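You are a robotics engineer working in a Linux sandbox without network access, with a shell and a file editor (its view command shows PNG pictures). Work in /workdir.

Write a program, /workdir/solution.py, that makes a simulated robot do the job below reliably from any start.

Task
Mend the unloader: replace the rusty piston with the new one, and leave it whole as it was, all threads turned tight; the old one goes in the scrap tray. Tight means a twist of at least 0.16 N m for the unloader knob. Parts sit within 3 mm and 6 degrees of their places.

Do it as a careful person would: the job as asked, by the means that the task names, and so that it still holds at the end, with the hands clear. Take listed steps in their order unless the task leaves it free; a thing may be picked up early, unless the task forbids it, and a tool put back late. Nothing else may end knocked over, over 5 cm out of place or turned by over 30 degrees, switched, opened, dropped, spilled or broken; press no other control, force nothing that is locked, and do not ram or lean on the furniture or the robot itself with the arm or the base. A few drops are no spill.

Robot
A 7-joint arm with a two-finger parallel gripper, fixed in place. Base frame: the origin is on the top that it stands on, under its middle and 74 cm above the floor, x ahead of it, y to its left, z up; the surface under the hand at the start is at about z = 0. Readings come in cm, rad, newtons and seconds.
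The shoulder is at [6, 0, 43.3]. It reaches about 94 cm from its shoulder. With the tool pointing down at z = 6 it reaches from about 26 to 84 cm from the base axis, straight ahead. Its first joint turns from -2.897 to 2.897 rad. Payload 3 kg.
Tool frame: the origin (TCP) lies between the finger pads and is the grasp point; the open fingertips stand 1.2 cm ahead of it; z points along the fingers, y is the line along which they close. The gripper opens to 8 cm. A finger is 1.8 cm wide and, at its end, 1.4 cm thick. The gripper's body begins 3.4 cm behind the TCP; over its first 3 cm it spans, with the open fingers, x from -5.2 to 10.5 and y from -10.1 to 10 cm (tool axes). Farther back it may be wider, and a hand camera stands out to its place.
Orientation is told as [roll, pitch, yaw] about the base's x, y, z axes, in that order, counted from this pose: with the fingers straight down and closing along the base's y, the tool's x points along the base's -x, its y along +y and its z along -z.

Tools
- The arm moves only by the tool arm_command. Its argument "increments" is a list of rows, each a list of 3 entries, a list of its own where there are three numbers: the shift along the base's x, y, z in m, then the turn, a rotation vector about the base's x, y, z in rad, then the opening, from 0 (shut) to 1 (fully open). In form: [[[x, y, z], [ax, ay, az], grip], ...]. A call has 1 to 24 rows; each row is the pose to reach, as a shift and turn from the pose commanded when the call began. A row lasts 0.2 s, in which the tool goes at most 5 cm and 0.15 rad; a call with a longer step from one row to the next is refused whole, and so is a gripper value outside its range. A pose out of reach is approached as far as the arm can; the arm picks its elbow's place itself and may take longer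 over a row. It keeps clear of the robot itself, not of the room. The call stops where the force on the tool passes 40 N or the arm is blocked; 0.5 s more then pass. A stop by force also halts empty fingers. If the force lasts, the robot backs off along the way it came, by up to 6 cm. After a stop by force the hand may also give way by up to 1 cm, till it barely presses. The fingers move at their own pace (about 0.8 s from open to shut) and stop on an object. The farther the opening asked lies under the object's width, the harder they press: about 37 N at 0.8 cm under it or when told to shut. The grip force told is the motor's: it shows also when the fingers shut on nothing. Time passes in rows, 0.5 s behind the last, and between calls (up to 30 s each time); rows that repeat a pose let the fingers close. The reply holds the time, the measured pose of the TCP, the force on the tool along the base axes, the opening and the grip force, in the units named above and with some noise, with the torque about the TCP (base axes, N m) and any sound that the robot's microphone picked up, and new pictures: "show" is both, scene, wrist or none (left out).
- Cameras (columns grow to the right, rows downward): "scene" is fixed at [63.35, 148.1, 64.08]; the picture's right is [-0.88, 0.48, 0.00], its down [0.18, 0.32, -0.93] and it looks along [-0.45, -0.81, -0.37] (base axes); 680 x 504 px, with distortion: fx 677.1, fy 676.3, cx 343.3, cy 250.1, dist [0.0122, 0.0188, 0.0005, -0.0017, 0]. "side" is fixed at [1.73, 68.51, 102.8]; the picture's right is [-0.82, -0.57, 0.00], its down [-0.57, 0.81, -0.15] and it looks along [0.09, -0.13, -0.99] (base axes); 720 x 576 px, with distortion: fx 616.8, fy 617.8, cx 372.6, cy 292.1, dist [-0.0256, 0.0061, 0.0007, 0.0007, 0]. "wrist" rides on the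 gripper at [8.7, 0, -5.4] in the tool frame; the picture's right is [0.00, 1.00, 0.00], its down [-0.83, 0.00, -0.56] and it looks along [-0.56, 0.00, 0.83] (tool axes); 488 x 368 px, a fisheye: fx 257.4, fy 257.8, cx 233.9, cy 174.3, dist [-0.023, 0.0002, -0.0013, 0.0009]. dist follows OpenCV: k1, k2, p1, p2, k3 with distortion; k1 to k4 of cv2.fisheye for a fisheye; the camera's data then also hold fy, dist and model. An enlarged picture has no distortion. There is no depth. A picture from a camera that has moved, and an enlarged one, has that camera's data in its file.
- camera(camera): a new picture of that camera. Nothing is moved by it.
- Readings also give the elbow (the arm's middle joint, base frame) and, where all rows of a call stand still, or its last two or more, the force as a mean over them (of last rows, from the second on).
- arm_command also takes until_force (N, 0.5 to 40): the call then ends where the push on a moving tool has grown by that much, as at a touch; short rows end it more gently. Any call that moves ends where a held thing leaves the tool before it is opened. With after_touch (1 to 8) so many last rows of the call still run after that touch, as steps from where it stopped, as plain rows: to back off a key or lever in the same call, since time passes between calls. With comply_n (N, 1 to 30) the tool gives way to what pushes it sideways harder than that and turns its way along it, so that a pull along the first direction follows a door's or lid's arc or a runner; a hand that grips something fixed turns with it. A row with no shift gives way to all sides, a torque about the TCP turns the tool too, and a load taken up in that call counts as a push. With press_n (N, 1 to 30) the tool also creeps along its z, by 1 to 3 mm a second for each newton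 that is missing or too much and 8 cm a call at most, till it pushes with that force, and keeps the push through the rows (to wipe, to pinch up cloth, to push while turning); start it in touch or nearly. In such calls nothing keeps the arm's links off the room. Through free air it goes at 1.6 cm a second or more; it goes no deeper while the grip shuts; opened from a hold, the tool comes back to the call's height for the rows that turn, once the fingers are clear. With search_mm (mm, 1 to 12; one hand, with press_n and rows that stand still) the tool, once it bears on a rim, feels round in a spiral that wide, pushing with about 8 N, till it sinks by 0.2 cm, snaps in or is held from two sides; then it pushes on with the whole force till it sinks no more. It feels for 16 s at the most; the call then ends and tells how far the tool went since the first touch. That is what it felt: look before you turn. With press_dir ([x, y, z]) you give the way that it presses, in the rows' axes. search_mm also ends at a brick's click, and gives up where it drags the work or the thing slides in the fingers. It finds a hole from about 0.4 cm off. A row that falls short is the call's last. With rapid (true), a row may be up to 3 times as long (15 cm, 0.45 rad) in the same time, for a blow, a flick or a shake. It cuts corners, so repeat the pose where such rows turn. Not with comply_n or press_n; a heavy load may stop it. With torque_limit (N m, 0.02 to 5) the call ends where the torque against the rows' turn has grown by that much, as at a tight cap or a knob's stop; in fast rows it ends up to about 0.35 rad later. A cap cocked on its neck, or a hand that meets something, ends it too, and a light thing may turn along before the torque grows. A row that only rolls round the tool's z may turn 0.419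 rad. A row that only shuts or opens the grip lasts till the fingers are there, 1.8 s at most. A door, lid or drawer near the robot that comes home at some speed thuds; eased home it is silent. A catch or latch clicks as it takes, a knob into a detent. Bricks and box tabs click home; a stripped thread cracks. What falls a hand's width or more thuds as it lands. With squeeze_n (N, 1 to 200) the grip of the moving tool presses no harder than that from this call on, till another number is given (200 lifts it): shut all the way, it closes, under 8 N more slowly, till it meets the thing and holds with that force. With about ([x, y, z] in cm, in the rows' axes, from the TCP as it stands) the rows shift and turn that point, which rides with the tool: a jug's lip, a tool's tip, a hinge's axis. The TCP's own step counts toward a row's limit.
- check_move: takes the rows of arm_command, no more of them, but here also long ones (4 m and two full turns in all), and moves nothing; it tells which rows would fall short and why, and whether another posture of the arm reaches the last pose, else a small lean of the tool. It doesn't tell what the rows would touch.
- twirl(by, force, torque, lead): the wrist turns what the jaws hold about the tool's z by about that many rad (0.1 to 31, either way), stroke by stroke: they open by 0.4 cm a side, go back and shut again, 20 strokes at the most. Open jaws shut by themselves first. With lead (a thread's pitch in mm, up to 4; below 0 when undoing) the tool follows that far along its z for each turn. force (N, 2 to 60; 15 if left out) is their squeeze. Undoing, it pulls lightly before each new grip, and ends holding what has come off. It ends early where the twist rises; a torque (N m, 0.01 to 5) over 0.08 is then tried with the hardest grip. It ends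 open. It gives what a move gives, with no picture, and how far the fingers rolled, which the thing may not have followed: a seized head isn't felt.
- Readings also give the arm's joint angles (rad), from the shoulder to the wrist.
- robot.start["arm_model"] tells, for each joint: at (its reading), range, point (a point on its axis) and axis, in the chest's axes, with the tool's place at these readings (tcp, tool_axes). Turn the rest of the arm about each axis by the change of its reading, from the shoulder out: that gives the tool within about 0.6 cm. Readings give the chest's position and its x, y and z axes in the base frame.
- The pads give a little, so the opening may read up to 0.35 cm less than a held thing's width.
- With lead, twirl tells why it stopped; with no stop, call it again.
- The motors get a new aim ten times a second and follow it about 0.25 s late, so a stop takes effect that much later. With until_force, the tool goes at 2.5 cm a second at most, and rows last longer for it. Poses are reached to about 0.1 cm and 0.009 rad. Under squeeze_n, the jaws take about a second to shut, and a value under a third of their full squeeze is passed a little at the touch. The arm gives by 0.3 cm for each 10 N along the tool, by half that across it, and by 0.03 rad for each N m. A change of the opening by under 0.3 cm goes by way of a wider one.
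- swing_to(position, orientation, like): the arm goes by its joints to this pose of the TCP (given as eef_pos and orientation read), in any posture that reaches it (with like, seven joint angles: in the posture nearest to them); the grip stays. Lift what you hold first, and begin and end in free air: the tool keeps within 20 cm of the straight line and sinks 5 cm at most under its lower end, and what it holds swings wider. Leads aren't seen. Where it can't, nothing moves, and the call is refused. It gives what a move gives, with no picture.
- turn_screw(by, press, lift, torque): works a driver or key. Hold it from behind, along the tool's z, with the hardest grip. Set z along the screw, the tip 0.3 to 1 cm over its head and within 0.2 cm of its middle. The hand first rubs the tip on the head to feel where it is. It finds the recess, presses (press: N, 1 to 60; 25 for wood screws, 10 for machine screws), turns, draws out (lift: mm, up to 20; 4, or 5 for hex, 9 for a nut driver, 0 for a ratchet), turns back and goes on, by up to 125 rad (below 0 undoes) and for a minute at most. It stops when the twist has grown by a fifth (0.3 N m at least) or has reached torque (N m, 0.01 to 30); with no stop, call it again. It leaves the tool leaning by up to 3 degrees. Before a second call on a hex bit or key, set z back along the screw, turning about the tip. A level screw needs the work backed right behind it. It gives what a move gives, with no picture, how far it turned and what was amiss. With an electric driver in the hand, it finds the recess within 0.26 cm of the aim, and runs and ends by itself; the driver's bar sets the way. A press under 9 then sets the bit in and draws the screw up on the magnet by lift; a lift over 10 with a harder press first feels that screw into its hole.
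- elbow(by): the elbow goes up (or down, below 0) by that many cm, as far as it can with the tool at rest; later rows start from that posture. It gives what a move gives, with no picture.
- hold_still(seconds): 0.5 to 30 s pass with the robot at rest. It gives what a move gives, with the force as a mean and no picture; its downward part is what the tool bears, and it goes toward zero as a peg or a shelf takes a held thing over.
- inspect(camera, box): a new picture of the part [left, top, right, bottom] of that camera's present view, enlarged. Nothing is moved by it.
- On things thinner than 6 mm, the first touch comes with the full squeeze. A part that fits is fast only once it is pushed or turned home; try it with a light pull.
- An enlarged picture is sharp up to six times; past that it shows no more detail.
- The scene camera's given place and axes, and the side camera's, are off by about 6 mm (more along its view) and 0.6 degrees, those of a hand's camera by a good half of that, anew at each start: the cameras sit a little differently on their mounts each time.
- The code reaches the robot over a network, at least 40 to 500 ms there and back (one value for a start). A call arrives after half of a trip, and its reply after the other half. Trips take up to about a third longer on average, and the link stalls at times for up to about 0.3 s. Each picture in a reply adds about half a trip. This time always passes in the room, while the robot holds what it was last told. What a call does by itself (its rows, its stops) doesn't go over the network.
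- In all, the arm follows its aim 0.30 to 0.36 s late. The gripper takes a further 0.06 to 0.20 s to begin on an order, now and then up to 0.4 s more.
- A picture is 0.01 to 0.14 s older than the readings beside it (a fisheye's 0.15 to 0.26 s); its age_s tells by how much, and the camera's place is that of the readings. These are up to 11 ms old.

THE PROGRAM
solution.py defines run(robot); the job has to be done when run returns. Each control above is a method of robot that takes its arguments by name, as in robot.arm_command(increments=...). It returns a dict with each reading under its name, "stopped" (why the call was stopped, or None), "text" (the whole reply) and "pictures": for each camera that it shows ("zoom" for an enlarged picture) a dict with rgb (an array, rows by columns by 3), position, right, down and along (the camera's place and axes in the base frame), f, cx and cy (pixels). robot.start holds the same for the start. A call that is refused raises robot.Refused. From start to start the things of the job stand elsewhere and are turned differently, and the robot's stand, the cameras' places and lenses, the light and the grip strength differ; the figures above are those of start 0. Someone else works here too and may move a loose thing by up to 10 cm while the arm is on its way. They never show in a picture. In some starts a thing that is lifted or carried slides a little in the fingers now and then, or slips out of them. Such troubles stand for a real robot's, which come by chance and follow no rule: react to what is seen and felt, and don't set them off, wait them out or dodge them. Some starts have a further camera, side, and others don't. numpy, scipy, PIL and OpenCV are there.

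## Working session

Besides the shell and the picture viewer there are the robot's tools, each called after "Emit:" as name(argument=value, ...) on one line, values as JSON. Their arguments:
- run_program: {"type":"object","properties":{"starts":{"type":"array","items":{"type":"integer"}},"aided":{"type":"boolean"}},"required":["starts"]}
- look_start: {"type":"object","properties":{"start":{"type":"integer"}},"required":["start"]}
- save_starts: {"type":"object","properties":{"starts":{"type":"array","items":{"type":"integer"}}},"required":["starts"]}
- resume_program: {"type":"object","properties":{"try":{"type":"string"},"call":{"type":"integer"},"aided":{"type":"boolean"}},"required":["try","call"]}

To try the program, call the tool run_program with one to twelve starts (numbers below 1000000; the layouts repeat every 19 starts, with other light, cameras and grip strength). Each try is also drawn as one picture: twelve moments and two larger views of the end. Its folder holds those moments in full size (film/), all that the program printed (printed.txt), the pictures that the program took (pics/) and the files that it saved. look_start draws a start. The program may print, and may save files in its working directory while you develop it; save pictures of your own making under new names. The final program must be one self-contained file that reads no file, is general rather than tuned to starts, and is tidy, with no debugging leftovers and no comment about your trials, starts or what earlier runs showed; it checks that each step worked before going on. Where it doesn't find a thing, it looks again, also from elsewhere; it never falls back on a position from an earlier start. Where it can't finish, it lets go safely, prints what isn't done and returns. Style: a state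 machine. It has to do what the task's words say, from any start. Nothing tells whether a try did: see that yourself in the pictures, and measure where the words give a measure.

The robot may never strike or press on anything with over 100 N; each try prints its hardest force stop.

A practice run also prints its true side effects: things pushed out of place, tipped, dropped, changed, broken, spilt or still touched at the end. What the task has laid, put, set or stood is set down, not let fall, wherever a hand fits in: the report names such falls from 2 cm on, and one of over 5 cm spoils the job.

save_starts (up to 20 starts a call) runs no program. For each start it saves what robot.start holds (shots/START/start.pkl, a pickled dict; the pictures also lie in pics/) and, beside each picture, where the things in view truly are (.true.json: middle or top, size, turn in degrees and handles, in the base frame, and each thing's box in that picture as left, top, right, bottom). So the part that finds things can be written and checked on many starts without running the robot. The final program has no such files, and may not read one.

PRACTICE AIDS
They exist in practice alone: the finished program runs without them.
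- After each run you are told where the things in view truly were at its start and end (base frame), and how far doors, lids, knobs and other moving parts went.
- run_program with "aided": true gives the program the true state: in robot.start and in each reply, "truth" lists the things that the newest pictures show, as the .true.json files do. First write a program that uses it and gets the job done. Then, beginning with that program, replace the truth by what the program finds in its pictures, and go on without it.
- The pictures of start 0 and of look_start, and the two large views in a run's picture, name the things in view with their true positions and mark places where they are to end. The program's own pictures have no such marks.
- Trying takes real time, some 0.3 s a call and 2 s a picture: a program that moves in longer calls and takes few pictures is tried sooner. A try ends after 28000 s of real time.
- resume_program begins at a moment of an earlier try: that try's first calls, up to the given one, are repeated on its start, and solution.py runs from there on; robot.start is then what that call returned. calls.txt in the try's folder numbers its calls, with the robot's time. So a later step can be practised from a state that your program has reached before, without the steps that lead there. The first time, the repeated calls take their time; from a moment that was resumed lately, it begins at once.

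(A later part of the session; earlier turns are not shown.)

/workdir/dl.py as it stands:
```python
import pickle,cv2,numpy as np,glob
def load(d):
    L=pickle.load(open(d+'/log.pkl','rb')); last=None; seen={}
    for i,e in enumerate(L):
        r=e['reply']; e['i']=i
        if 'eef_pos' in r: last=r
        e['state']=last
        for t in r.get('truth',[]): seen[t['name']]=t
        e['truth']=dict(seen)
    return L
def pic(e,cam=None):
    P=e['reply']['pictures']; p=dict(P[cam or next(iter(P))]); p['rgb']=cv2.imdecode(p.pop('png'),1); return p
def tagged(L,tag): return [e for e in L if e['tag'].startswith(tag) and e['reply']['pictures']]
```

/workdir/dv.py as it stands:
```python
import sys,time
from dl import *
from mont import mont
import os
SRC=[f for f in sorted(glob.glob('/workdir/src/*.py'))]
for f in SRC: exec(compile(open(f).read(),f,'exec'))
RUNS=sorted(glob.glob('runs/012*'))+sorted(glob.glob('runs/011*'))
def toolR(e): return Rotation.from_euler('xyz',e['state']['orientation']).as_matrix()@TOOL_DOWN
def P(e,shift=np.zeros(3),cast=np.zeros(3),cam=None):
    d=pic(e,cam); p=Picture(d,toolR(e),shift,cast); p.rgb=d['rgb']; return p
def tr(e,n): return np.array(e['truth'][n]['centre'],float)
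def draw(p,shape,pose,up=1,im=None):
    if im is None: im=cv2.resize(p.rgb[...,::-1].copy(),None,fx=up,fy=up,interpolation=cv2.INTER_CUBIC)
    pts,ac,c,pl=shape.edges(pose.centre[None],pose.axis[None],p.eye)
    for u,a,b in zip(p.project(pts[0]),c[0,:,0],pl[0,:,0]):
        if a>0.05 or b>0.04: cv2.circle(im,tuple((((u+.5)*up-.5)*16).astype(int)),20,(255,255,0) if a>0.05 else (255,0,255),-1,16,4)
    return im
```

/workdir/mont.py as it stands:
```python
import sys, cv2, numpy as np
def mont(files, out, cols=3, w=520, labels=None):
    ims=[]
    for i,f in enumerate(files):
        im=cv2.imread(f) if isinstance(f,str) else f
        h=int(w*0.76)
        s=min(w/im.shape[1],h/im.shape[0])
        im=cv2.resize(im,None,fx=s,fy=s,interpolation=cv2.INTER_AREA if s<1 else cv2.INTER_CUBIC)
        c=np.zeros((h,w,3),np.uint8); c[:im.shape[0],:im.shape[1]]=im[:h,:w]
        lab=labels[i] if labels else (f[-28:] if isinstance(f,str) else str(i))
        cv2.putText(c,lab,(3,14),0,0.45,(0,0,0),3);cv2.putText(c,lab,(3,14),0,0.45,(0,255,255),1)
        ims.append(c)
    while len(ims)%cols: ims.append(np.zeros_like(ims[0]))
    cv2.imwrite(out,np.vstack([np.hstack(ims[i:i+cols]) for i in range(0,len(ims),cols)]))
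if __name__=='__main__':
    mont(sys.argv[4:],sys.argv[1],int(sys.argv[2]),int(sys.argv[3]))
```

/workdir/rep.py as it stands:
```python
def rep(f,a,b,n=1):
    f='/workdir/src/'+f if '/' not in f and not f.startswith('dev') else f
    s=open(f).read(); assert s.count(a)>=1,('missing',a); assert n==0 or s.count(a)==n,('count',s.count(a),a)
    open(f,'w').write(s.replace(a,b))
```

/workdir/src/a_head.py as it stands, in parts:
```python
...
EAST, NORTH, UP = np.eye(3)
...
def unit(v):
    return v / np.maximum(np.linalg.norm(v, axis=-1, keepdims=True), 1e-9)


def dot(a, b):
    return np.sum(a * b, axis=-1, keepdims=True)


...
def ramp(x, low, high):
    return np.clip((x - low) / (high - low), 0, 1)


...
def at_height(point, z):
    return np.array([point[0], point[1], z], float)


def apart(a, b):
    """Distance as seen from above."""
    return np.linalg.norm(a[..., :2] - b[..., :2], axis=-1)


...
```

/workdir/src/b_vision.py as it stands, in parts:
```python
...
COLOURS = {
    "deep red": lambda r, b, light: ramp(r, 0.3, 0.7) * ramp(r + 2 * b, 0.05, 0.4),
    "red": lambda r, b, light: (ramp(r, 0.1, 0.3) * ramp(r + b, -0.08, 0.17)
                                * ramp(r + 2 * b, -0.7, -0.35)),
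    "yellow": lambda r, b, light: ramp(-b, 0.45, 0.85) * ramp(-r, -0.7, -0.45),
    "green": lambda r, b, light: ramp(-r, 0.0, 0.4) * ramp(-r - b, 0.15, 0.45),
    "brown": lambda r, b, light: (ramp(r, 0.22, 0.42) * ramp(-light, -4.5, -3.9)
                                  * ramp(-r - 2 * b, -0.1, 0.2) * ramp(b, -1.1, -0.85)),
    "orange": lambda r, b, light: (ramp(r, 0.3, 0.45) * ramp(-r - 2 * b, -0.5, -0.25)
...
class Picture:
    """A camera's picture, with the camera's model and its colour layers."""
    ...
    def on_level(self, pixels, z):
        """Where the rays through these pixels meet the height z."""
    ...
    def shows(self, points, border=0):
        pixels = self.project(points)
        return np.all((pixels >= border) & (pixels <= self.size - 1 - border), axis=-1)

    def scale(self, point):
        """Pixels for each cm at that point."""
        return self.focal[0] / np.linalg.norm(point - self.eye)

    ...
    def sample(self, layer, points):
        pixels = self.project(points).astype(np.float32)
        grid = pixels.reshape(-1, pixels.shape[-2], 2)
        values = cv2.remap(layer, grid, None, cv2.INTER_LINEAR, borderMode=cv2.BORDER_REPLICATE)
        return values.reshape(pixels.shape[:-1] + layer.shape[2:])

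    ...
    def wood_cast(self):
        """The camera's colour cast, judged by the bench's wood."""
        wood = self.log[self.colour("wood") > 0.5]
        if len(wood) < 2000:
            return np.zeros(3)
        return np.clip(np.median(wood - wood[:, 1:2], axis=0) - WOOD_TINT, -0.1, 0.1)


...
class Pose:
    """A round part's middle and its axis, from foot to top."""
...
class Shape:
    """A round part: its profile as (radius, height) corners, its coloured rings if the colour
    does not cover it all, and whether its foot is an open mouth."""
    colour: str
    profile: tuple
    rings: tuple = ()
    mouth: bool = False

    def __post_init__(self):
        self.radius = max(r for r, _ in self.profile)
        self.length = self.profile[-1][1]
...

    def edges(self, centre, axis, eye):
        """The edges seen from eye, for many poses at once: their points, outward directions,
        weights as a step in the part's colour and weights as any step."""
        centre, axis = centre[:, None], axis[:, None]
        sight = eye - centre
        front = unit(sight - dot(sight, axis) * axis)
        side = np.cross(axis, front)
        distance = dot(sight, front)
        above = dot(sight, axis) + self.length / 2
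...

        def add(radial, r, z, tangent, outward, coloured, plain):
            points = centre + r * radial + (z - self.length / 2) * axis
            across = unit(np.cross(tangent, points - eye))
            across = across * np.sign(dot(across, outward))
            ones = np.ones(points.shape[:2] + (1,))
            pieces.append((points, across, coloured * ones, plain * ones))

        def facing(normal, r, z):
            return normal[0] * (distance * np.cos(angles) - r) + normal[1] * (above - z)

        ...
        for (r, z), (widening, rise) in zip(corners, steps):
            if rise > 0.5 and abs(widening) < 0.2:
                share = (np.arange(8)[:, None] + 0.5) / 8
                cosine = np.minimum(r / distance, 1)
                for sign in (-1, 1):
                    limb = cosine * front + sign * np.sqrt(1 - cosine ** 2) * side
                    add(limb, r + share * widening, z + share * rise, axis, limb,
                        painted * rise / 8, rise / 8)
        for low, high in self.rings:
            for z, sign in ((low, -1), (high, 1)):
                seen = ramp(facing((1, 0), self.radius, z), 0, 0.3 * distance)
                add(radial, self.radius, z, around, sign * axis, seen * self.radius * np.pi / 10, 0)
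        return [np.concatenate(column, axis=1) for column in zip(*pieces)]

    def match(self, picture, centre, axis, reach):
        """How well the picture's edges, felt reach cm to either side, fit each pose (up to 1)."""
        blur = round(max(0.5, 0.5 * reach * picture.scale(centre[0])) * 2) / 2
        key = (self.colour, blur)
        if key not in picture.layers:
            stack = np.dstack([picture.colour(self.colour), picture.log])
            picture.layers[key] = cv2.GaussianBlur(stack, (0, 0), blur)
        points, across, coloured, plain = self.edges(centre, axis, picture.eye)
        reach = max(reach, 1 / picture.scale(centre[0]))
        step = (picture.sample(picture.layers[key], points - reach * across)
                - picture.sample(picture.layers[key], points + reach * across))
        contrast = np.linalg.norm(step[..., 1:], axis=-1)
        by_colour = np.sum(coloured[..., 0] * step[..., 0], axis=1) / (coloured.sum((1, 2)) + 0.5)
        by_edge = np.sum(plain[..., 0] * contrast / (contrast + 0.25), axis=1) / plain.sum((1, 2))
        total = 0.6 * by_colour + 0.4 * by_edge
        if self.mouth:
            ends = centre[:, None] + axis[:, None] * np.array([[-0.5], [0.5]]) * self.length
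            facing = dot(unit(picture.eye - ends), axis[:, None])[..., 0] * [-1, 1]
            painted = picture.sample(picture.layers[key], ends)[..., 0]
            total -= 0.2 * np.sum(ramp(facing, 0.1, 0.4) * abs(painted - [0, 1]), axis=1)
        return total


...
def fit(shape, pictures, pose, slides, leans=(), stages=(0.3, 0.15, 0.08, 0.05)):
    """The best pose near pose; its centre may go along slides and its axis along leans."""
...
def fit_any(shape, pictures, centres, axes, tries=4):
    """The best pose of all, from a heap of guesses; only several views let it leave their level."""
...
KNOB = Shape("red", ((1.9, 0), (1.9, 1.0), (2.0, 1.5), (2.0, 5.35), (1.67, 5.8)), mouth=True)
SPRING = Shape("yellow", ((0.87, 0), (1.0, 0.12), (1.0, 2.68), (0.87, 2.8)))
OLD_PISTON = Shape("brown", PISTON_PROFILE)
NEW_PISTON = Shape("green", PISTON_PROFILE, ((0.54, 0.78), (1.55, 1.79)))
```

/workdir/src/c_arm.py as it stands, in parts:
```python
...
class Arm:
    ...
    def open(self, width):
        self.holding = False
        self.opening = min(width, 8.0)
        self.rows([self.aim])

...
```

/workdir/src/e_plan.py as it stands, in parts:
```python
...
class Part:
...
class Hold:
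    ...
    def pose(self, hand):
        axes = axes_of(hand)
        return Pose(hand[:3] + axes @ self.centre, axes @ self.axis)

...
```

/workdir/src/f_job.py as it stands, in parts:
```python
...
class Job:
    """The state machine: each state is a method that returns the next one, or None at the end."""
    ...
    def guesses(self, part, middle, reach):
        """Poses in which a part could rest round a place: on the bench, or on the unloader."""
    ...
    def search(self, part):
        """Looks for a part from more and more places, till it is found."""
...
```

```bash
cd /workdir; python - <<'E'
from rep import rep
rep('b_vision.py','def edges(self, centre, axis, eye):','def edges(self, centre, axis, eye, reach):')
rep('b_vision.py','''        def add(radial, r, z, tangent, outward, coloured, plain):
            points = centre + r * radial + (z - self.length / 2) * axis
            across = unit(np.cross(tangent, points - eye))
            across = across * np.sign(dot(across, outward))
''','''        def add(radial, r, z, tangent, outward, coloured, plain, band=0.0):
            points = centre + r * radial + (z - self.length / 2) * axis
            across = unit(np.cross(tangent, points - eye))
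            across = across * np.sign(dot(across, outward))
            if band:
                points = points + across * np.maximum(reach, band / 2 * dot(across, outward))
''')
rep('b_vision.py','''        for low, high in self.rings:
            for z, sign in ((low, -1), (high, 1)):
                seen = ramp(facing((1, 0), self.radius, z), 0, 0.3 * distance)
                add(radial, self.radius, z, around, sign * axis, seen * self.radius * np.pi / 10, 0)
''','''        for z, band in self.rings:
            seen = ramp(facing((1, 0), self.radius, z), 0, 0.3 * distance) * self.radius * np.pi / 10
            for sign in (-1, 1):
                add(radial, self.radius, z, around, sign * axis, seen, 0, band)
''')
rep('b_vision.py','''        blur = round(max(0.5, 0.5 * reach * picture.scale(centre[0])) * 2) / 2
        key = (self.colour, blur)
        if key not in picture.layers:
            stack = np.dstack([picture.colour(self.colour), picture.log])
            picture.layers[key] = cv2.GaussianBlur(stack, (0, 0), blur)
        points, across, coloured, plain = self.edges(centre, axis, picture.eye)
        reach = max(reach, 1 / picture.scale(centre[0]))
''','''        scale = picture.scale(centre[0])
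        reach = max(reach, 1 / scale)
        key = (self.colour, round(reach * scale))
        if key not in picture.layers:
            widening = round(max(0, reach - 0.08) * scale / 2) if self.rings else 0
            colour = cv2.dilate(picture.colour(self.colour), np.ones((2 * widening + 1,) * 2))
            picture.layers[key] = cv2.GaussianBlur(np.dstack([colour, picture.log]), (0, 0), key[1] / 2)
        points, across, coloured, plain = self.edges(centre, axis, picture.eye, reach)
''')
rep('b_vision.py','((0.54, 0.78), (1.55, 1.79)))','''((0.66, 0.24), (1.67, 0.24)))
STUB_PROFILE = ((0.9, 0), (0.9, 1.3), (0.59, 1.35), (0.59, 2.38), (0.48, 2.5))    # out of the bore
OLD_STUB, NEW_STUB = Shape("brown", STUB_PROFILE), Shape("steel", STUB_PROFILE)''')
rep('b_vision.py','''its coloured rings if the colour
    does not cover it all,''','''its rings as (height, width) if
    only they have the colour,''')
E
sed -i 's/shape.edges(pose.centre\[None\],pose.axis\[None\],p.eye)/shape.edges(pose.centre[None],pose.axis[None],p.eye,0.03)/' dv.py
cat >> dv.py <<'E'
import re
def runcal(d):
    L=load(d); cast=Picture(pic(L[0],'wrist')).wood_cast()
    f=d+'/trace.txt' if os.path.exists(d+'/trace.txt') else d+'/printed.txt'
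    m=re.search(r'K \[(.*?)\] \[(.*?)\]',open(f).read())
    return L,cast,np.array(m.group(2).split(),float),np.array(m.group(1).split(),float)
np.set_printoptions(precision=2,suppress=True,linewidth=200)
E
cat > t17.py <<'E'
from dv import *
class B:
    def level(s,p): return np.zeros(p.shape[:-1])
    def in_unloader(s,p): return np.zeros(p.shape[:-1],bool)
class J: bench=B(); axis=np.array([999.,999,0])
part=Part('n',NEW_PISTON,None,4,25,5.4,7.9)
for d in sorted(glob.glob('runs/014*')):
    L,cast,shift,K=runcal(d); out=[]
    for e in tagged(L,'sightings new'):
        p=P(e,shift,cast); spot=p.on_level([p.size/2],2.5)[0]; c=tr(e,'new piston')
        f=fit_any(NEW_PISTON,[p],*Job.guesses(J,part,spot,2.5),tries=3)
        sl=np.arctan2(apart(p.eye,spot),p.eye[2]-2.5)
        out.append(('T%.2f(e%.2f z%.0f sl%.2f)'%(f.score,apart(f.centre,c),f.axis[2],sl)) if apart(spot,c)<3.5 else '%.2f'%f.score)
    print(d,out)
    # stubs
    for tag,n in(('confirm rusty','rusty piston'),('confirm new','new piston'),('confirm spring','unloader spring')):
        for e in tagged(L,tag):
            p=P(e,shift,cast)
            if apart(np.array(e['state']['eef_pos']),K)<1.5:
                r=[fit(s,[p],Pose(K+9.15*UP),[0.15*UP]) for s in(OLD_STUB,NEW_STUB)]
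                print('    ',tag,e['i'],[(round(f.score,2),round(f.centre[2],2)) for f in r])
            elif n=='new piston' and apart(np.array(e['state']['eef_pos']),tr(e,n))<1.5:
                f=fit(NEW_PISTON,[p],Pose(tr(e,n)+[.3,-.3,0]),[.5*EAST,.5*NORTH]); print('     standing',f.centre-tr(e,n),round(f.score,2))
E
python t17.py | sed 's/np.float64//g'
```

```text
runs/014_start0 ['T0.28(e0.09 z1 sl0.37)', '0.22', '0.34', '0.23', '0.14', '0.42', '0.23', '0.21', '0.25', '0.26', '0.24', 'T0.58(e0.17 z1 sl0.68)', '0.21', '0.42', '0.23']
     confirm rusty 200 [(0.3, (8.85)), (0.24, (9.12))]
     confirm rusty 206 [(0.28, (8.86)), (0.21, (9.03))]
     confirm rusty 224 [(0.46, (9.08)), (0.29, (9.12))]
     confirm rusty 235 [(0.44, (9.14)), (0.25, (9.07))]
     confirm rusty 262 [(0.46, (9.13)), (0.24, (9.04))]
     confirm rusty 309 [(0.35, (8.9)), (0.25, (9.1))]
     confirm rusty 327 [(0.53, (9.16)), (0.25, (9.01))]
     confirm new 56 [(0.16, (9.19)), (0.15, (9.18))]
     standing [ 0.07 -0.03  0.  ] 0.59
     standing [ 0.07 -0.    0.  ] 0.59
     confirm new 369 [(0.22, (9.16)), (0.32, (9.16))]
     confirm spring 180 [(0.33, (8.82)), (0.24, (9.13))]
     confirm spring 390 [(0.25, (9.13)), (0.22, (9.33))]
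runs/014_start1 ['0.25', 'T0.58(e0.16 z1 sl0.76)', '0.22', '0.32']
     confirm rusty 159 [(0.31, (9.07)), (0.21, (9.09))]
     confirm rusty 165 [(0.31, (9.1)), (0.2, (9.11))]
     standing [ 0.07 -0.03  0.  ] 0.62
     standing [ 0.05 -0.02  0.  ] 0.62
     confirm new 216 [(0.23, (9.15)), (0.27, (9.15))]
     confirm spring 139 [(0.32, (8.82)), (0.25, (8.9))]
     confirm spring 235 [(0.26, (9.2)), (0.2, (9.33))]
runs/014_start12 ['T0.63(e0.14 z1 sl0.79)']
     confirm rusty 153 [(0.42, (9.12)), (0.18, (8.98))]
     confirm rusty 174 [(0.44, (9.12)), (0.19, (8.91))]
     standing [-0.05 -0.08  0.  ] 0.59
     confirm spring 130 [(0.3, (8.87)), (0.24, (8.97))]
runs/014_start21 ['0.26', 'T0.39(e0.17 z1 sl0.49)', '0.20', '0.40', '0.09']
     confirm rusty 165 [(0.34, (8.9)), (0.22, (9.12))]
     standing [-0.03 -0.01  0.  ] 0.66
     confirm new 206 [(0.27, (9.16)), (0.41, (9.15))]
     confirm spring 143 [(0.33, (8.92)), (0.25, (8.94))]
     confirm spring 229 [(0.25, (9.16)), (0.26, (9.16))]
runs/014_start23 ['0.26', 'T0.29(e0.15 z1 sl0.33)', '0.21', '0.41', '0.06']
     confirm rusty 170 [(0.61, (9.12)), (0.3, (9.16))]
     standing [-0.01 -0.04  0.  ] 0.63
     standing [ 0.   -0.06  0.  ] 0.64
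     confirm new 214 [(0.24, (9.12)), (0.34, (9.13))]
     confirm spring 145 [(0.32, (8.89)), (0.26, (8.9))]
     confirm spring 238 [(0.26, (9.19)), (0.25, (9.21))]
runs/014_start6 ['T0.53(e0.08 z1 sl0.65)', '0.21', '0.40', '0.13']
     confirm rusty 165 [(0.29, (8.87)), (0.17, (8.97))]
     confirm rusty 170 [(0.28, (8.87)), (0.22, (9.09))]
     confirm rusty 188 [(0.45, (9.13)), (0.2, (9.17))]
     confirm rusty 199 [(0.45, (9.1)), (0.2, (9.15))]
     standing [-0.03 -0.09  0.  ] 0.51
     confirm new 252 [(0.22, (9.08)), (0.26, (9.07))]
     confirm spring 141 [(0.31, (8.81)), (0.24, (8.95))]
     confirm spring 274 [(0.26, (9.2)), (0.26, (9.17))]
```

```bash
cd /workdir; cat > t18.py <<'E'
from dv import *
ims=[];labs=[]
for d in sorted(glob.glob('runs/014*')):
    L,cast,shift,K=runcal(d)
    e=tagged(L,'confirm rusty')[0]; p=P(e,shift,cast)
    ims+=[draw(p,OLD_STUB,Pose(K+9.15*UP)),cv2.cvtColor((p.colour('brown')*255).astype(np.uint8),8)]; labs+=[d,'brown']
    v=p.sample(p.log,K+np.array([[0,0,10.4],[0,0,9.6],[0,0,8.6]])); print(d,np.c_[v[:,0]-v[:,1],v[:,2]-v[:,1],v[:,1]].ravel(),cast)
    e=tagged(L,'confirm new')[-1]; p=P(e,shift,cast)
    ims+=[draw(p,OLD_STUB,Pose(K+9.15*UP)),cv2.cvtColor((p.colour('steel')*255).astype(np.uint8),8)]; labs+=[d,'steel']
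    v=p.sample(p.log,K+np.array([[0,0,10.4],[0,0,9.6],[0,0,8.6]])); print('   new',np.c_[v[:,0]-v[:,1],v[:,2]-v[:,1],v[:,1]].ravel(),cast)
mont(ims,'v/m.png',8,300,labs)
E
python t18.py
```

```text
runs/014_start0 [ 0.41 -0.44  4.44  0.47 -0.53  4.45  0.48 -0.54  4.13] [-0.03  0.    0.03]
   new [-0.02 -0.07  5.37  0.06 -0.19  4.98  0.11 -0.26  4.69] [-0.03  0.    0.03]
runs/014_start1 [ 0.4  -0.43  4.37  0.45 -0.52  4.35  0.45 -0.55  4.04] [-0.01  0.    0.05]
   new [ 0.01 -0.05  5.57  0.04 -0.18  4.79  0.18 -0.3   4.58] [-0.01  0.    0.05]
runs/014_start12 [ 0.39 -0.42  4.16  0.47 -0.51  4.17  0.45 -0.57  3.92] [-0.03  0.    0.05]
   new [ 0.17 -0.37  4.67  0.17 -0.37  4.67  0.17 -0.37  4.67] [-0.03  0.    0.05]
runs/014_start21 [ 0.41 -0.41  4.24  0.48 -0.52  4.2   0.45 -0.56  3.77] [ 0.01  0.   -0.01]
   new [-0.02 -0.06  4.97  0.02 -0.13  5.07  0.03 -0.13  4.91] [ 0.01  0.   -0.01]
runs/014_start23 [ 0.36 -0.43  3.6   0.47 -0.57  3.67  0.48 -0.63  3.35] [-0.    0.    0.04]
   new [-0.02 -0.05  5.24  0.01 -0.12  5.    0.05 -0.15  4.71] [-0.    0.    0.04]
runs/014_start6 [ 0.42 -0.45  4.37  0.48 -0.52  4.39  0.47 -0.55  4.08] [ 0.02  0.   -0.01]
   new [-0.02  0.01  5.57  0.01 -0.1   5.2   0.16 -0.33  4.84] [ 0.02  0.   -0.01]
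```

View /workdir/v/m.png

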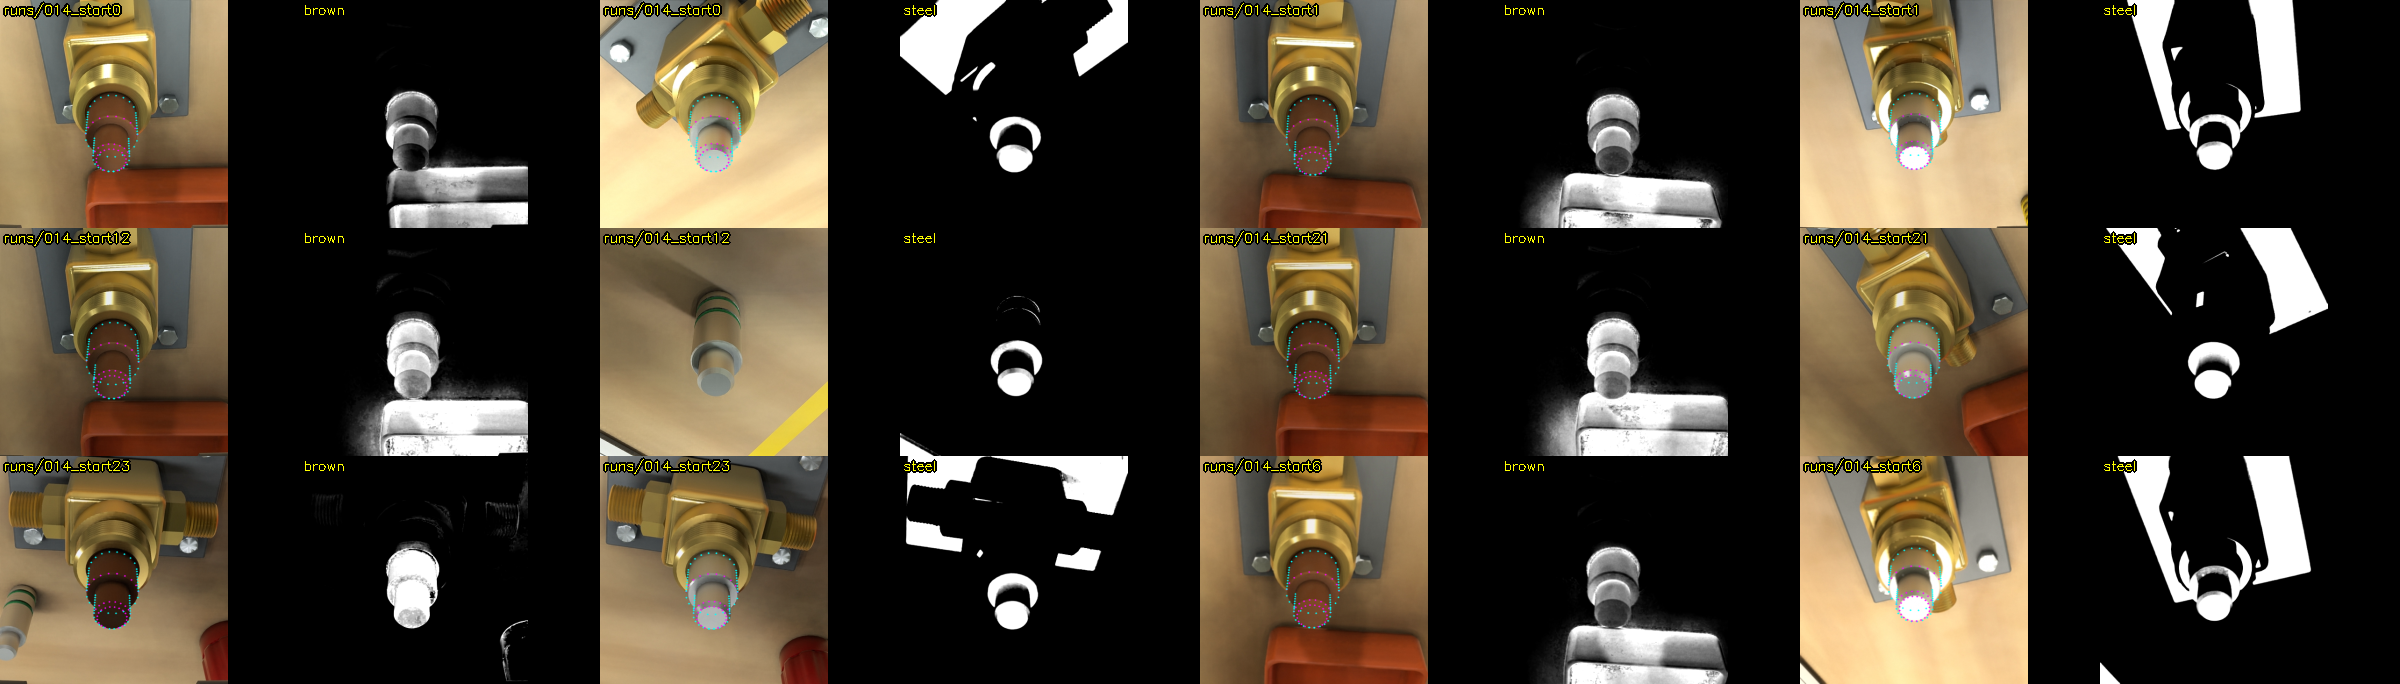

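```bash
cd /workdir; cat > t19.py <<'E'
from dv import *
def rb(v): return np.c_[v[:,0]-v[:,1],v[:,2]-v[:,1],v[:,1]]
S={}
for d in sorted(glob.glob('runs/014*')):
    L,cast,shift,K=runcal(d)
    for e in L:
        if not e['reply']['pictures'] or e['name']!='inspect' or 'rusty' not in e['tag']: continue
        p=P(e,shift,cast); c=tr(e,'rusty piston')
        if not p.shows(c,30) or e['truth']['rusty piston']['tilt']>10: continue
        hold=e['tag'].startswith('see_hold')
        pts=c+np.array([[0,0,z] for z in (2.5,2.0,1.3,0.7)+(() if apart(c,K)<1 else (0,-1))])
        S.setdefault('rust hold' if hold else 'rust seat' if apart(c,K)<1 else 'rust tray',[]).append(rb(p.sample(p.log,pts)))
        t=tr(e,'scrap tray'); pts=at_height(t,0.4)+np.random.uniform(-3.5,3.5,(60,3))*[1,1,0]
        pts=pts[p.shows(pts,3)]
        if len(pts)>3:
            v=rb(p.sample(p.log,pts)); S.setdefault('tray',[]).append(v[v[:,0]>0.3])
        pts=K+np.random.uniform(-1,1,(30,3))*[1.7,1.7,1]+4*UP; pts=pts[p.shows(pts,3)]
        if len(pts)>3: S.setdefault('brass',[]).append(rb(p.sample(p.log,pts)))
for k,v in S.items():
    v=np.vstack(v); print(k,len(v)); print(np.percentile(np.c_[v,v[:,0]+v[:,1]],[2,10,50,90,98],axis=0).T)
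E
python t19.py
```

```text
rust seat 256
[[ 0.36  0.38  0.45  0.55  0.68]
 [-0.7  -0.65 -0.48 -0.39 -0.35]
 [ 3.17  3.64  4.16  4.53  4.66]
 [-0.21 -0.13 -0.04  0.    0.26]]
tray 1183
[[ 0.47  0.58  0.78  0.91  0.97]
 [-0.92 -0.83 -0.58 -0.33 -0.25]
 [ 3.19  3.59  4.05  4.56  4.74]
 [-0.08  0.01  0.17  0.36  0.42]]
brass 2147
[[ 0.02  0.14  0.22  0.38  0.49]
 [-1.3  -1.01 -0.7  -0.44 -0.05]
 [ 3.57  4.06  4.69  5.18  5.5 ]
 [-0.96 -0.7  -0.51 -0.1  -0.01]]
rust hold 64
[[ 0.33  0.37  0.55  0.7   0.78]
 [-0.79 -0.72 -0.58 -0.35 -0.29]
 [ 2.64  3.06  3.54  3.79  4.06]
 [-0.21 -0.12 -0.04  0.18  0.4 ]]
rust tray 30
[[ 0.37  0.38  0.69  0.85  0.89]
 [-0.77 -0.75 -0.58 -0.43 -0.39]
 [ 2.8   3.2   3.51  3.98  4.34]
 [-0.11 -0.08  0.05  0.18  0.28]]
```

```bash
cd /workdir; cat > t20.py <<'E'
from dv import *
old=COLOURS['brown']
new=lambda r,b,light: ramp(r,0.26,0.38)*ramp(r+b,-0.4,-0.22)*ramp(-light-2.2*r,-5.85,-5.45)
new2=lambda r,b,light: ramp(r,0.26,0.38)*ramp(r+b,-0.4,-0.22)*ramp(-light-3*r,-6.1,-5.7)
TOP=Shape('steel',((0.59,0),(0.5,0.1)))
for d in sorted(glob.glob('runs/014*')):
    L,cast,shift,K=runcal(d); print(d)
    for e in L:
        if not e['reply']['pictures'] or e['name']!='inspect' or not e['tag'].startswith(('confirm','see_hold')) or 'knob' in e['tag']: continue
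        c=tr(e,'rusty piston') if 'rusty piston' in e['truth'] else K+7.9*UP; h=np.array(e['state']['eef_pos']); out=[]
        for f in(old,new,new2):
            COLOURS['brown']=f; p=P(e,shift,cast)
            if apart(h,K)<1.5 and e['tag'].startswith('confirm'): r=fit(OLD_STUB,[p],Pose(K+9.15*UP),[0.15*UP]); out.append('%.2f/%.2f'%(r.score,r.centre[2]))
            elif 'rusty' in e['tag'] and apart(h,c)<1.5 and apart(c,K)>2: r=fit(OLD_PISTON,[p],Pose(c+[.2,.2,0]),[.4*EAST,.4*NORTH]); out.append('%.2f/e%.2f'%(r.score,apart(r.centre,c)))
        if out:
            r=fit(TOP,[p],Pose(K+10.35*UP),[0.15*UP])
            print('  ',e['i'],e['tag'],out,'top %.2f %.2f'%(r.score,r.centre[2]))
E
python t20.py
```

```text
runs/014_start0
   56 confirm new piston ['0.16/9.19', '0.15/9.19', '0.15/9.17'] top 0.18 10.23
   180 confirm spring ['0.33/8.81', '0.38/8.89', '0.37/8.93'] top 0.26 10.40
   200 confirm rusty piston ['0.30/8.85', '0.54/9.12', '0.55/9.12'] top 0.22 10.32
   206 confirm rusty piston ['0.28/8.87', '0.55/9.14', '0.53/9.14'] top 0.21 10.35
   224 confirm rusty piston ['0.46/9.08', '0.59/9.08', '0.59/9.08'] top 0.26 10.33
   235 confirm rusty piston ['0.44/9.14', '0.56/9.14', '0.56/9.14'] top 0.26 10.35
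   262 confirm rusty piston ['0.46/9.13', '0.57/9.14', '0.57/9.14'] top 0.29 10.35
   309 confirm rusty piston ['0.35/8.90', '0.47/9.09', '0.45/9.07'] top 0.29 10.31
   327 confirm rusty piston ['0.53/9.16', '0.60/9.16', '0.60/9.16'] top 0.28 10.39
   342 see_hold rusty piston ['0.56/e0.04', '0.67/e0.04', '0.59/e0.04'] top 0.00 10.35
   347 confirm rusty piston ['0.58/e0.11', '0.67/e0.06', '0.58/e0.09'] top 0.00 10.35
   369 confirm new piston ['0.22/9.16', '0.22/9.16', '0.22/9.16'] top 0.59 10.35
   390 confirm spring ['0.25/9.13', '0.25/9.14', '0.27/9.18'] top 0.27 10.38
runs/014_start1
   139 confirm spring ['0.32/8.82', '0.36/8.88', '0.36/8.89'] top 0.25 10.39
   159 confirm rusty piston ['0.31/9.08', '0.46/9.09', '0.46/9.09'] top 0.23 10.28
   165 confirm rusty piston ['0.31/9.10', '0.44/9.11', '0.44/9.11'] top 0.21 10.30
   185 see_hold rusty piston ['0.44/e0.19', '0.60/e0.17', '0.62/e0.13'] top 0.20 9.94
   190 confirm rusty piston ['0.54/e0.05', '0.54/e0.08', '0.63/e0.10'] top 0.00 10.35
   216 confirm new piston ['0.23/9.15', '0.23/9.14', '0.23/9.15'] top 0.62 10.32
   235 confirm spring ['0.26/9.20', '0.24/9.19', '0.26/9.13'] top 0.26 10.44
runs/014_start12
   130 confirm spring ['0.30/8.87', '0.35/8.89', '0.35/8.89'] top 0.26 10.44
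   153 confirm rusty piston ['0.42/9.12', '0.52/9.10', '0.52/9.10'] top 0.22 10.29
   174 confirm rusty piston ['0.44/9.12', '0.53/9.11', '0.53/9.11'] top 0.19 10.29
   191 see_hold rusty piston ['0.44/e0.05', '0.51/e0.11', '0.57/e0.02'] top 0.00 10.35
runs/014_start21
   143 confirm spring ['0.33/8.92', '0.38/8.94', '0.39/8.94'] top 0.26 10.55
   165 confirm rusty piston ['0.34/8.91', '0.50/9.15', '0.53/9.15'] top 0.23 10.35
   180 see_hold rusty piston ['0.40/e0.11', '0.52/e0.09', '0.59/e0.07'] top 0.12 9.91
   185 confirm rusty piston ['0.41/e0.05', '0.53/e0.07', '0.65/e0.05'] top 0.18 9.93
   206 confirm new piston ['0.27/9.16', '0.26/9.17', '0.26/9.17'] top 0.73 10.34
   229 confirm spring ['0.25/9.16', '0.26/9.16', '0.26/9.16'] top 0.26 10.71
runs/014_start23
   145 confirm spring ['0.32/8.89', '0.38/8.90', '0.38/8.90'] top 0.26 10.36
   170 confirm rusty piston ['0.61/9.11', '0.60/9.12', '0.60/9.11'] top 0.29 10.31
   186 see_hold rusty piston ['0.44/e0.25', '0.54/e0.28', '0.65/e0.23'] top 0.16 9.52
   191 confirm rusty piston ['0.47/e0.03', '0.45/e0.07', '0.62/e0.11'] top 0.00 10.35
   214 confirm new piston ['0.24/9.12', '0.24/9.11', '0.24/9.11'] top 0.63 10.32
   238 confirm spring ['0.26/9.19', '0.26/9.20', '0.26/9.20'] top 0.26 10.42
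runs/014_start6
   141 confirm spring ['0.31/8.85', '0.39/8.95', '0.39/8.95'] top 0.25 10.44
   165 confirm rusty piston ['0.29/8.87', '0.51/9.08', '0.51/9.09'] top 0.22 10.32
   170 confirm rusty piston ['0.28/8.87', '0.54/9.07', '0.53/9.07'] top 0.19 10.27
   188 confirm rusty piston ['0.45/9.13', '0.52/9.12', '0.52/9.12'] top 0.27 10.35
   199 confirm rusty piston ['0.45/9.09', '0.54/9.09', '0.54/9.09'] top 0.28 10.33
   215 see_hold rusty piston ['0.52/e0.11', '0.62/e0.09', '0.59/e0.02'] top 0.00 10.35
   220 confirm rusty piston ['0.54/e0.09', '0.65/e0.05', '0.66/e0.06'] top 0.00 10.35
   252 confirm new piston ['0.22/9.08', '0.22/9.08', '0.22/9.09'] top 0.59 10.27
   274 confirm spring ['0.26/9.20', '0.26/9.19', '0.26/9.20'] top 0.27 10.39
```

```bash
cd /workdir; python - <<'E'
from rep import rep
rep('b_vision.py','''    "brown": lambda r, b, light: (ramp(r, 0.22, 0.42) * ramp(-light, -4.5, -3.9)
                                  * ramp(-r - 2 * b, -0.1, 0.2) * ramp(b, -1.1, -0.85)),''','''    "brown": lambda r, b, light: (ramp(r, 0.26, 0.38) * ramp(r + b, -0.4, -0.22)
                                  * ramp(-light - 3 * r, -6.1, -5.7)),''')
rep('b_vision.py','''STUB_PROFILE = ((0.9, 0), (0.9, 1.3), (0.59, 1.35), (0.59, 2.38), (0.48, 2.5))    # out of the bore
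OLD_STUB, NEW_STUB = Shape("brown", STUB_PROFILE), Shape("steel", STUB_PROFILE)''','''# What tells the pistons when they sit in the bore.
OLD_CROWN = Shape("brown", ((0.9, 0), (0.9, 1.3), (0.59, 1.35), (0.59, 2.38), (0.48, 2.5)))
NEW_CROWN = Shape("steel", ((0.59, 0), (0.5, 0.1)))''')
E
cat > t21.py <<'E'
from dv import *
SH={'knob':(KNOB,'unloader knob',4.3),'spring':(SPRING,'unloader spring',1.9),'rusty piston':(OLD_PISTON,'rusty piston',4.0),'new piston':(NEW_PISTON,'new piston',4.0)}
R={}
for d in sorted(glob.glob('runs/014*')):
    L,cast,shift,K=runcal(d)
    for e in tagged(L,'see_hold'):
        n=e['tag'][9:]; sh,tn,g=SH[n]; p=P(e,shift,cast); A=toolR(e); h=np.array(e['state']['eef_pos'])
        t=(tr(e,tn)-h)@A
        if n=='rusty piston' and apart(tr(e,tn),K)<1: continue
        nom=np.array([0,0,g-sh.length/2]); pose=Pose(h+A@nom,A@[0,0,-1.])
        offs=np.arange(-0.6,2.0,0.1); cs=pose.centre-offs[:,None]*pose.axis
        sc=sh.match(p,cs,np.tile(pose.axis,(len(cs),1)),0.12); pose.centre=cs[np.argmax(sc)]
        side=A[:,1]; across=np.cross(side,pose.axis)
        f=fit(sh,[p],pose,[0.15*pose.axis,0.05*side,0.04*across],[0.06*across],(0.15,0.08,0.05))
        c=(f.centre-h)@A; ax=f.axis@A
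        R.setdefault(n,[]).append([*(c-t),ax[0],f.score,offs[np.argmax(sc)],t[2]-nom[2]])
for k,v in R.items(): print(k); print(np.array(v).T[[0,2,3,4,5,6]])
E
python t21.py
```

```text
knob
[[ 0.04  0.11 -0.01 -0.05  0.03 -0.   -0.19 -0.16  0.04  0.03  0.03 -0.01  0.13  0.2   0.07  0.15  0.09  0.07  0.09 -0.03 -0.02  0.07]
 [ 0.05 -0.04  0.12  0.14  0.12  0.17  0.16  0.1   0.17  0.16  0.23  0.15  0.18  0.13  0.04  0.1   0.17  0.12  0.11  0.23  0.12  0.14]
 [ 0.07  0.05  0.04  0.04  0.04  0.03  0.01  0.04  0.02  0.01  0.07  0.05  0.09  0.1   0.04  0.09  0.09  0.06  0.06  0.05  0.05  0.07]
 [ 0.61  0.6   0.63  0.56  0.57  0.55  0.6   0.53  0.56  0.55  0.57  0.56  0.6   0.59  0.55  0.63  0.58  0.61  0.55  0.55  0.57  0.51]
 [ 0.1   0.2   0.1  -0.    0.2   0.2   0.2   0.1   0.2   0.2   0.3   0.3   0.2   0.2   0.1   0.1   0.1   0.2   0.2   0.2   0.1  -0.  ]
 [ 0.05  0.09 -0.03 -0.07  0.03 -0.01  0.05  0.03  0.03  0.05  0.09  0.17  0.08  0.11  0.03  0.04 -0.01  0.03  0.07  0.03 -0.02 -0.07]]
spring
[[-0.03 -0.02 -0.05 -0.03  0.09  0.1  -0.13 -0.19  0.02 -0.04  0.03 -0.05  0.18  0.1   0.12  0.04  0.05  0.13  0.12  0.07 -0.04 -0.03]
 [ 0.03  0.04  0.08  0.04  0.03 -0.    0.06  0.05  0.04  0.03  0.07  0.07 -0.02 -0.03 -0.01 -0.01  0.04 -0.01  0.01  0.01  0.05  0.04]
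 [-0.01  0.01 -0.02  0.07 -0.01 -0.    0.02  0.07 -0.01  0.   -0.02 -0.02  0.    0.   -0.03  0.   -0.03 -0.01 -0.01  0.02  0.02  0.06]
 [ 0.63  0.75  0.64  0.47  0.65  0.77  0.7   0.57  0.68  0.75  0.64  0.72  0.74  0.68  0.63  0.62  0.7   0.63  0.68  0.75  0.62  0.53]
 [-0.   -0.   -0.   -0.   -0.   -0.   -0.   -0.1   0.1   0.1   0.1   0.1  -0.1  -0.1  -0.    0.1   0.1  -0.   -0.   -0.    0.1  -0.  ]
 [-0.05 -0.02 -0.03  0.   -0.03 -0.01 -0.12 -0.13  0.03  0.06 -0.    0.   -0.02 -0.01  0.05  0.08  0.02  0.01  0.03  0.02 -0.   -0.03]]
rusty piston
[[ 0.18 -0.07  0.14  0.02  0.19  0.01]
 [-0.09  0.16 -0.09  0.03  0.04  0.11]
 [ 0.08 -0.01  0.01  0.04 -0.    0.03]
 [ 0.59  0.7   0.56  0.66  0.66  0.65]
 [-0.   -0.   -0.    0.1  -0.   -0.1 ]
 [ 0.16 -0.13  0.12  0.11 -0.06 -0.18]]
new piston
[[ 0.03  0.02 -0.12 -0.12  0.02  0.    0.07  0.03 -0.06 -0.12 -0.08  0.02]
 [-0.01 -0.   -0.05 -0.02 -0.   -0.07  0.08  0.08 -0.    0.08  0.11 -0.02]
 [ 0.02  0.01  0.01  0.01  0.01  0.01 -0.   -0.    0.02 -0.   -0.05  0.05]
 [ 0.73  0.75  0.72  0.67  0.76  0.73  0.7   0.7   0.66  0.56  0.58  0.55]
 [-0.   -0.   -0.   -0.   -0.   -0.    0.1  -0.   -0.    1.5   1.3   1.  ]
 [-0.   -0.04  0.04 -0.    0.04  0.06 -0.   -0.05 -0.    1.4   1.17  1.08]]
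```

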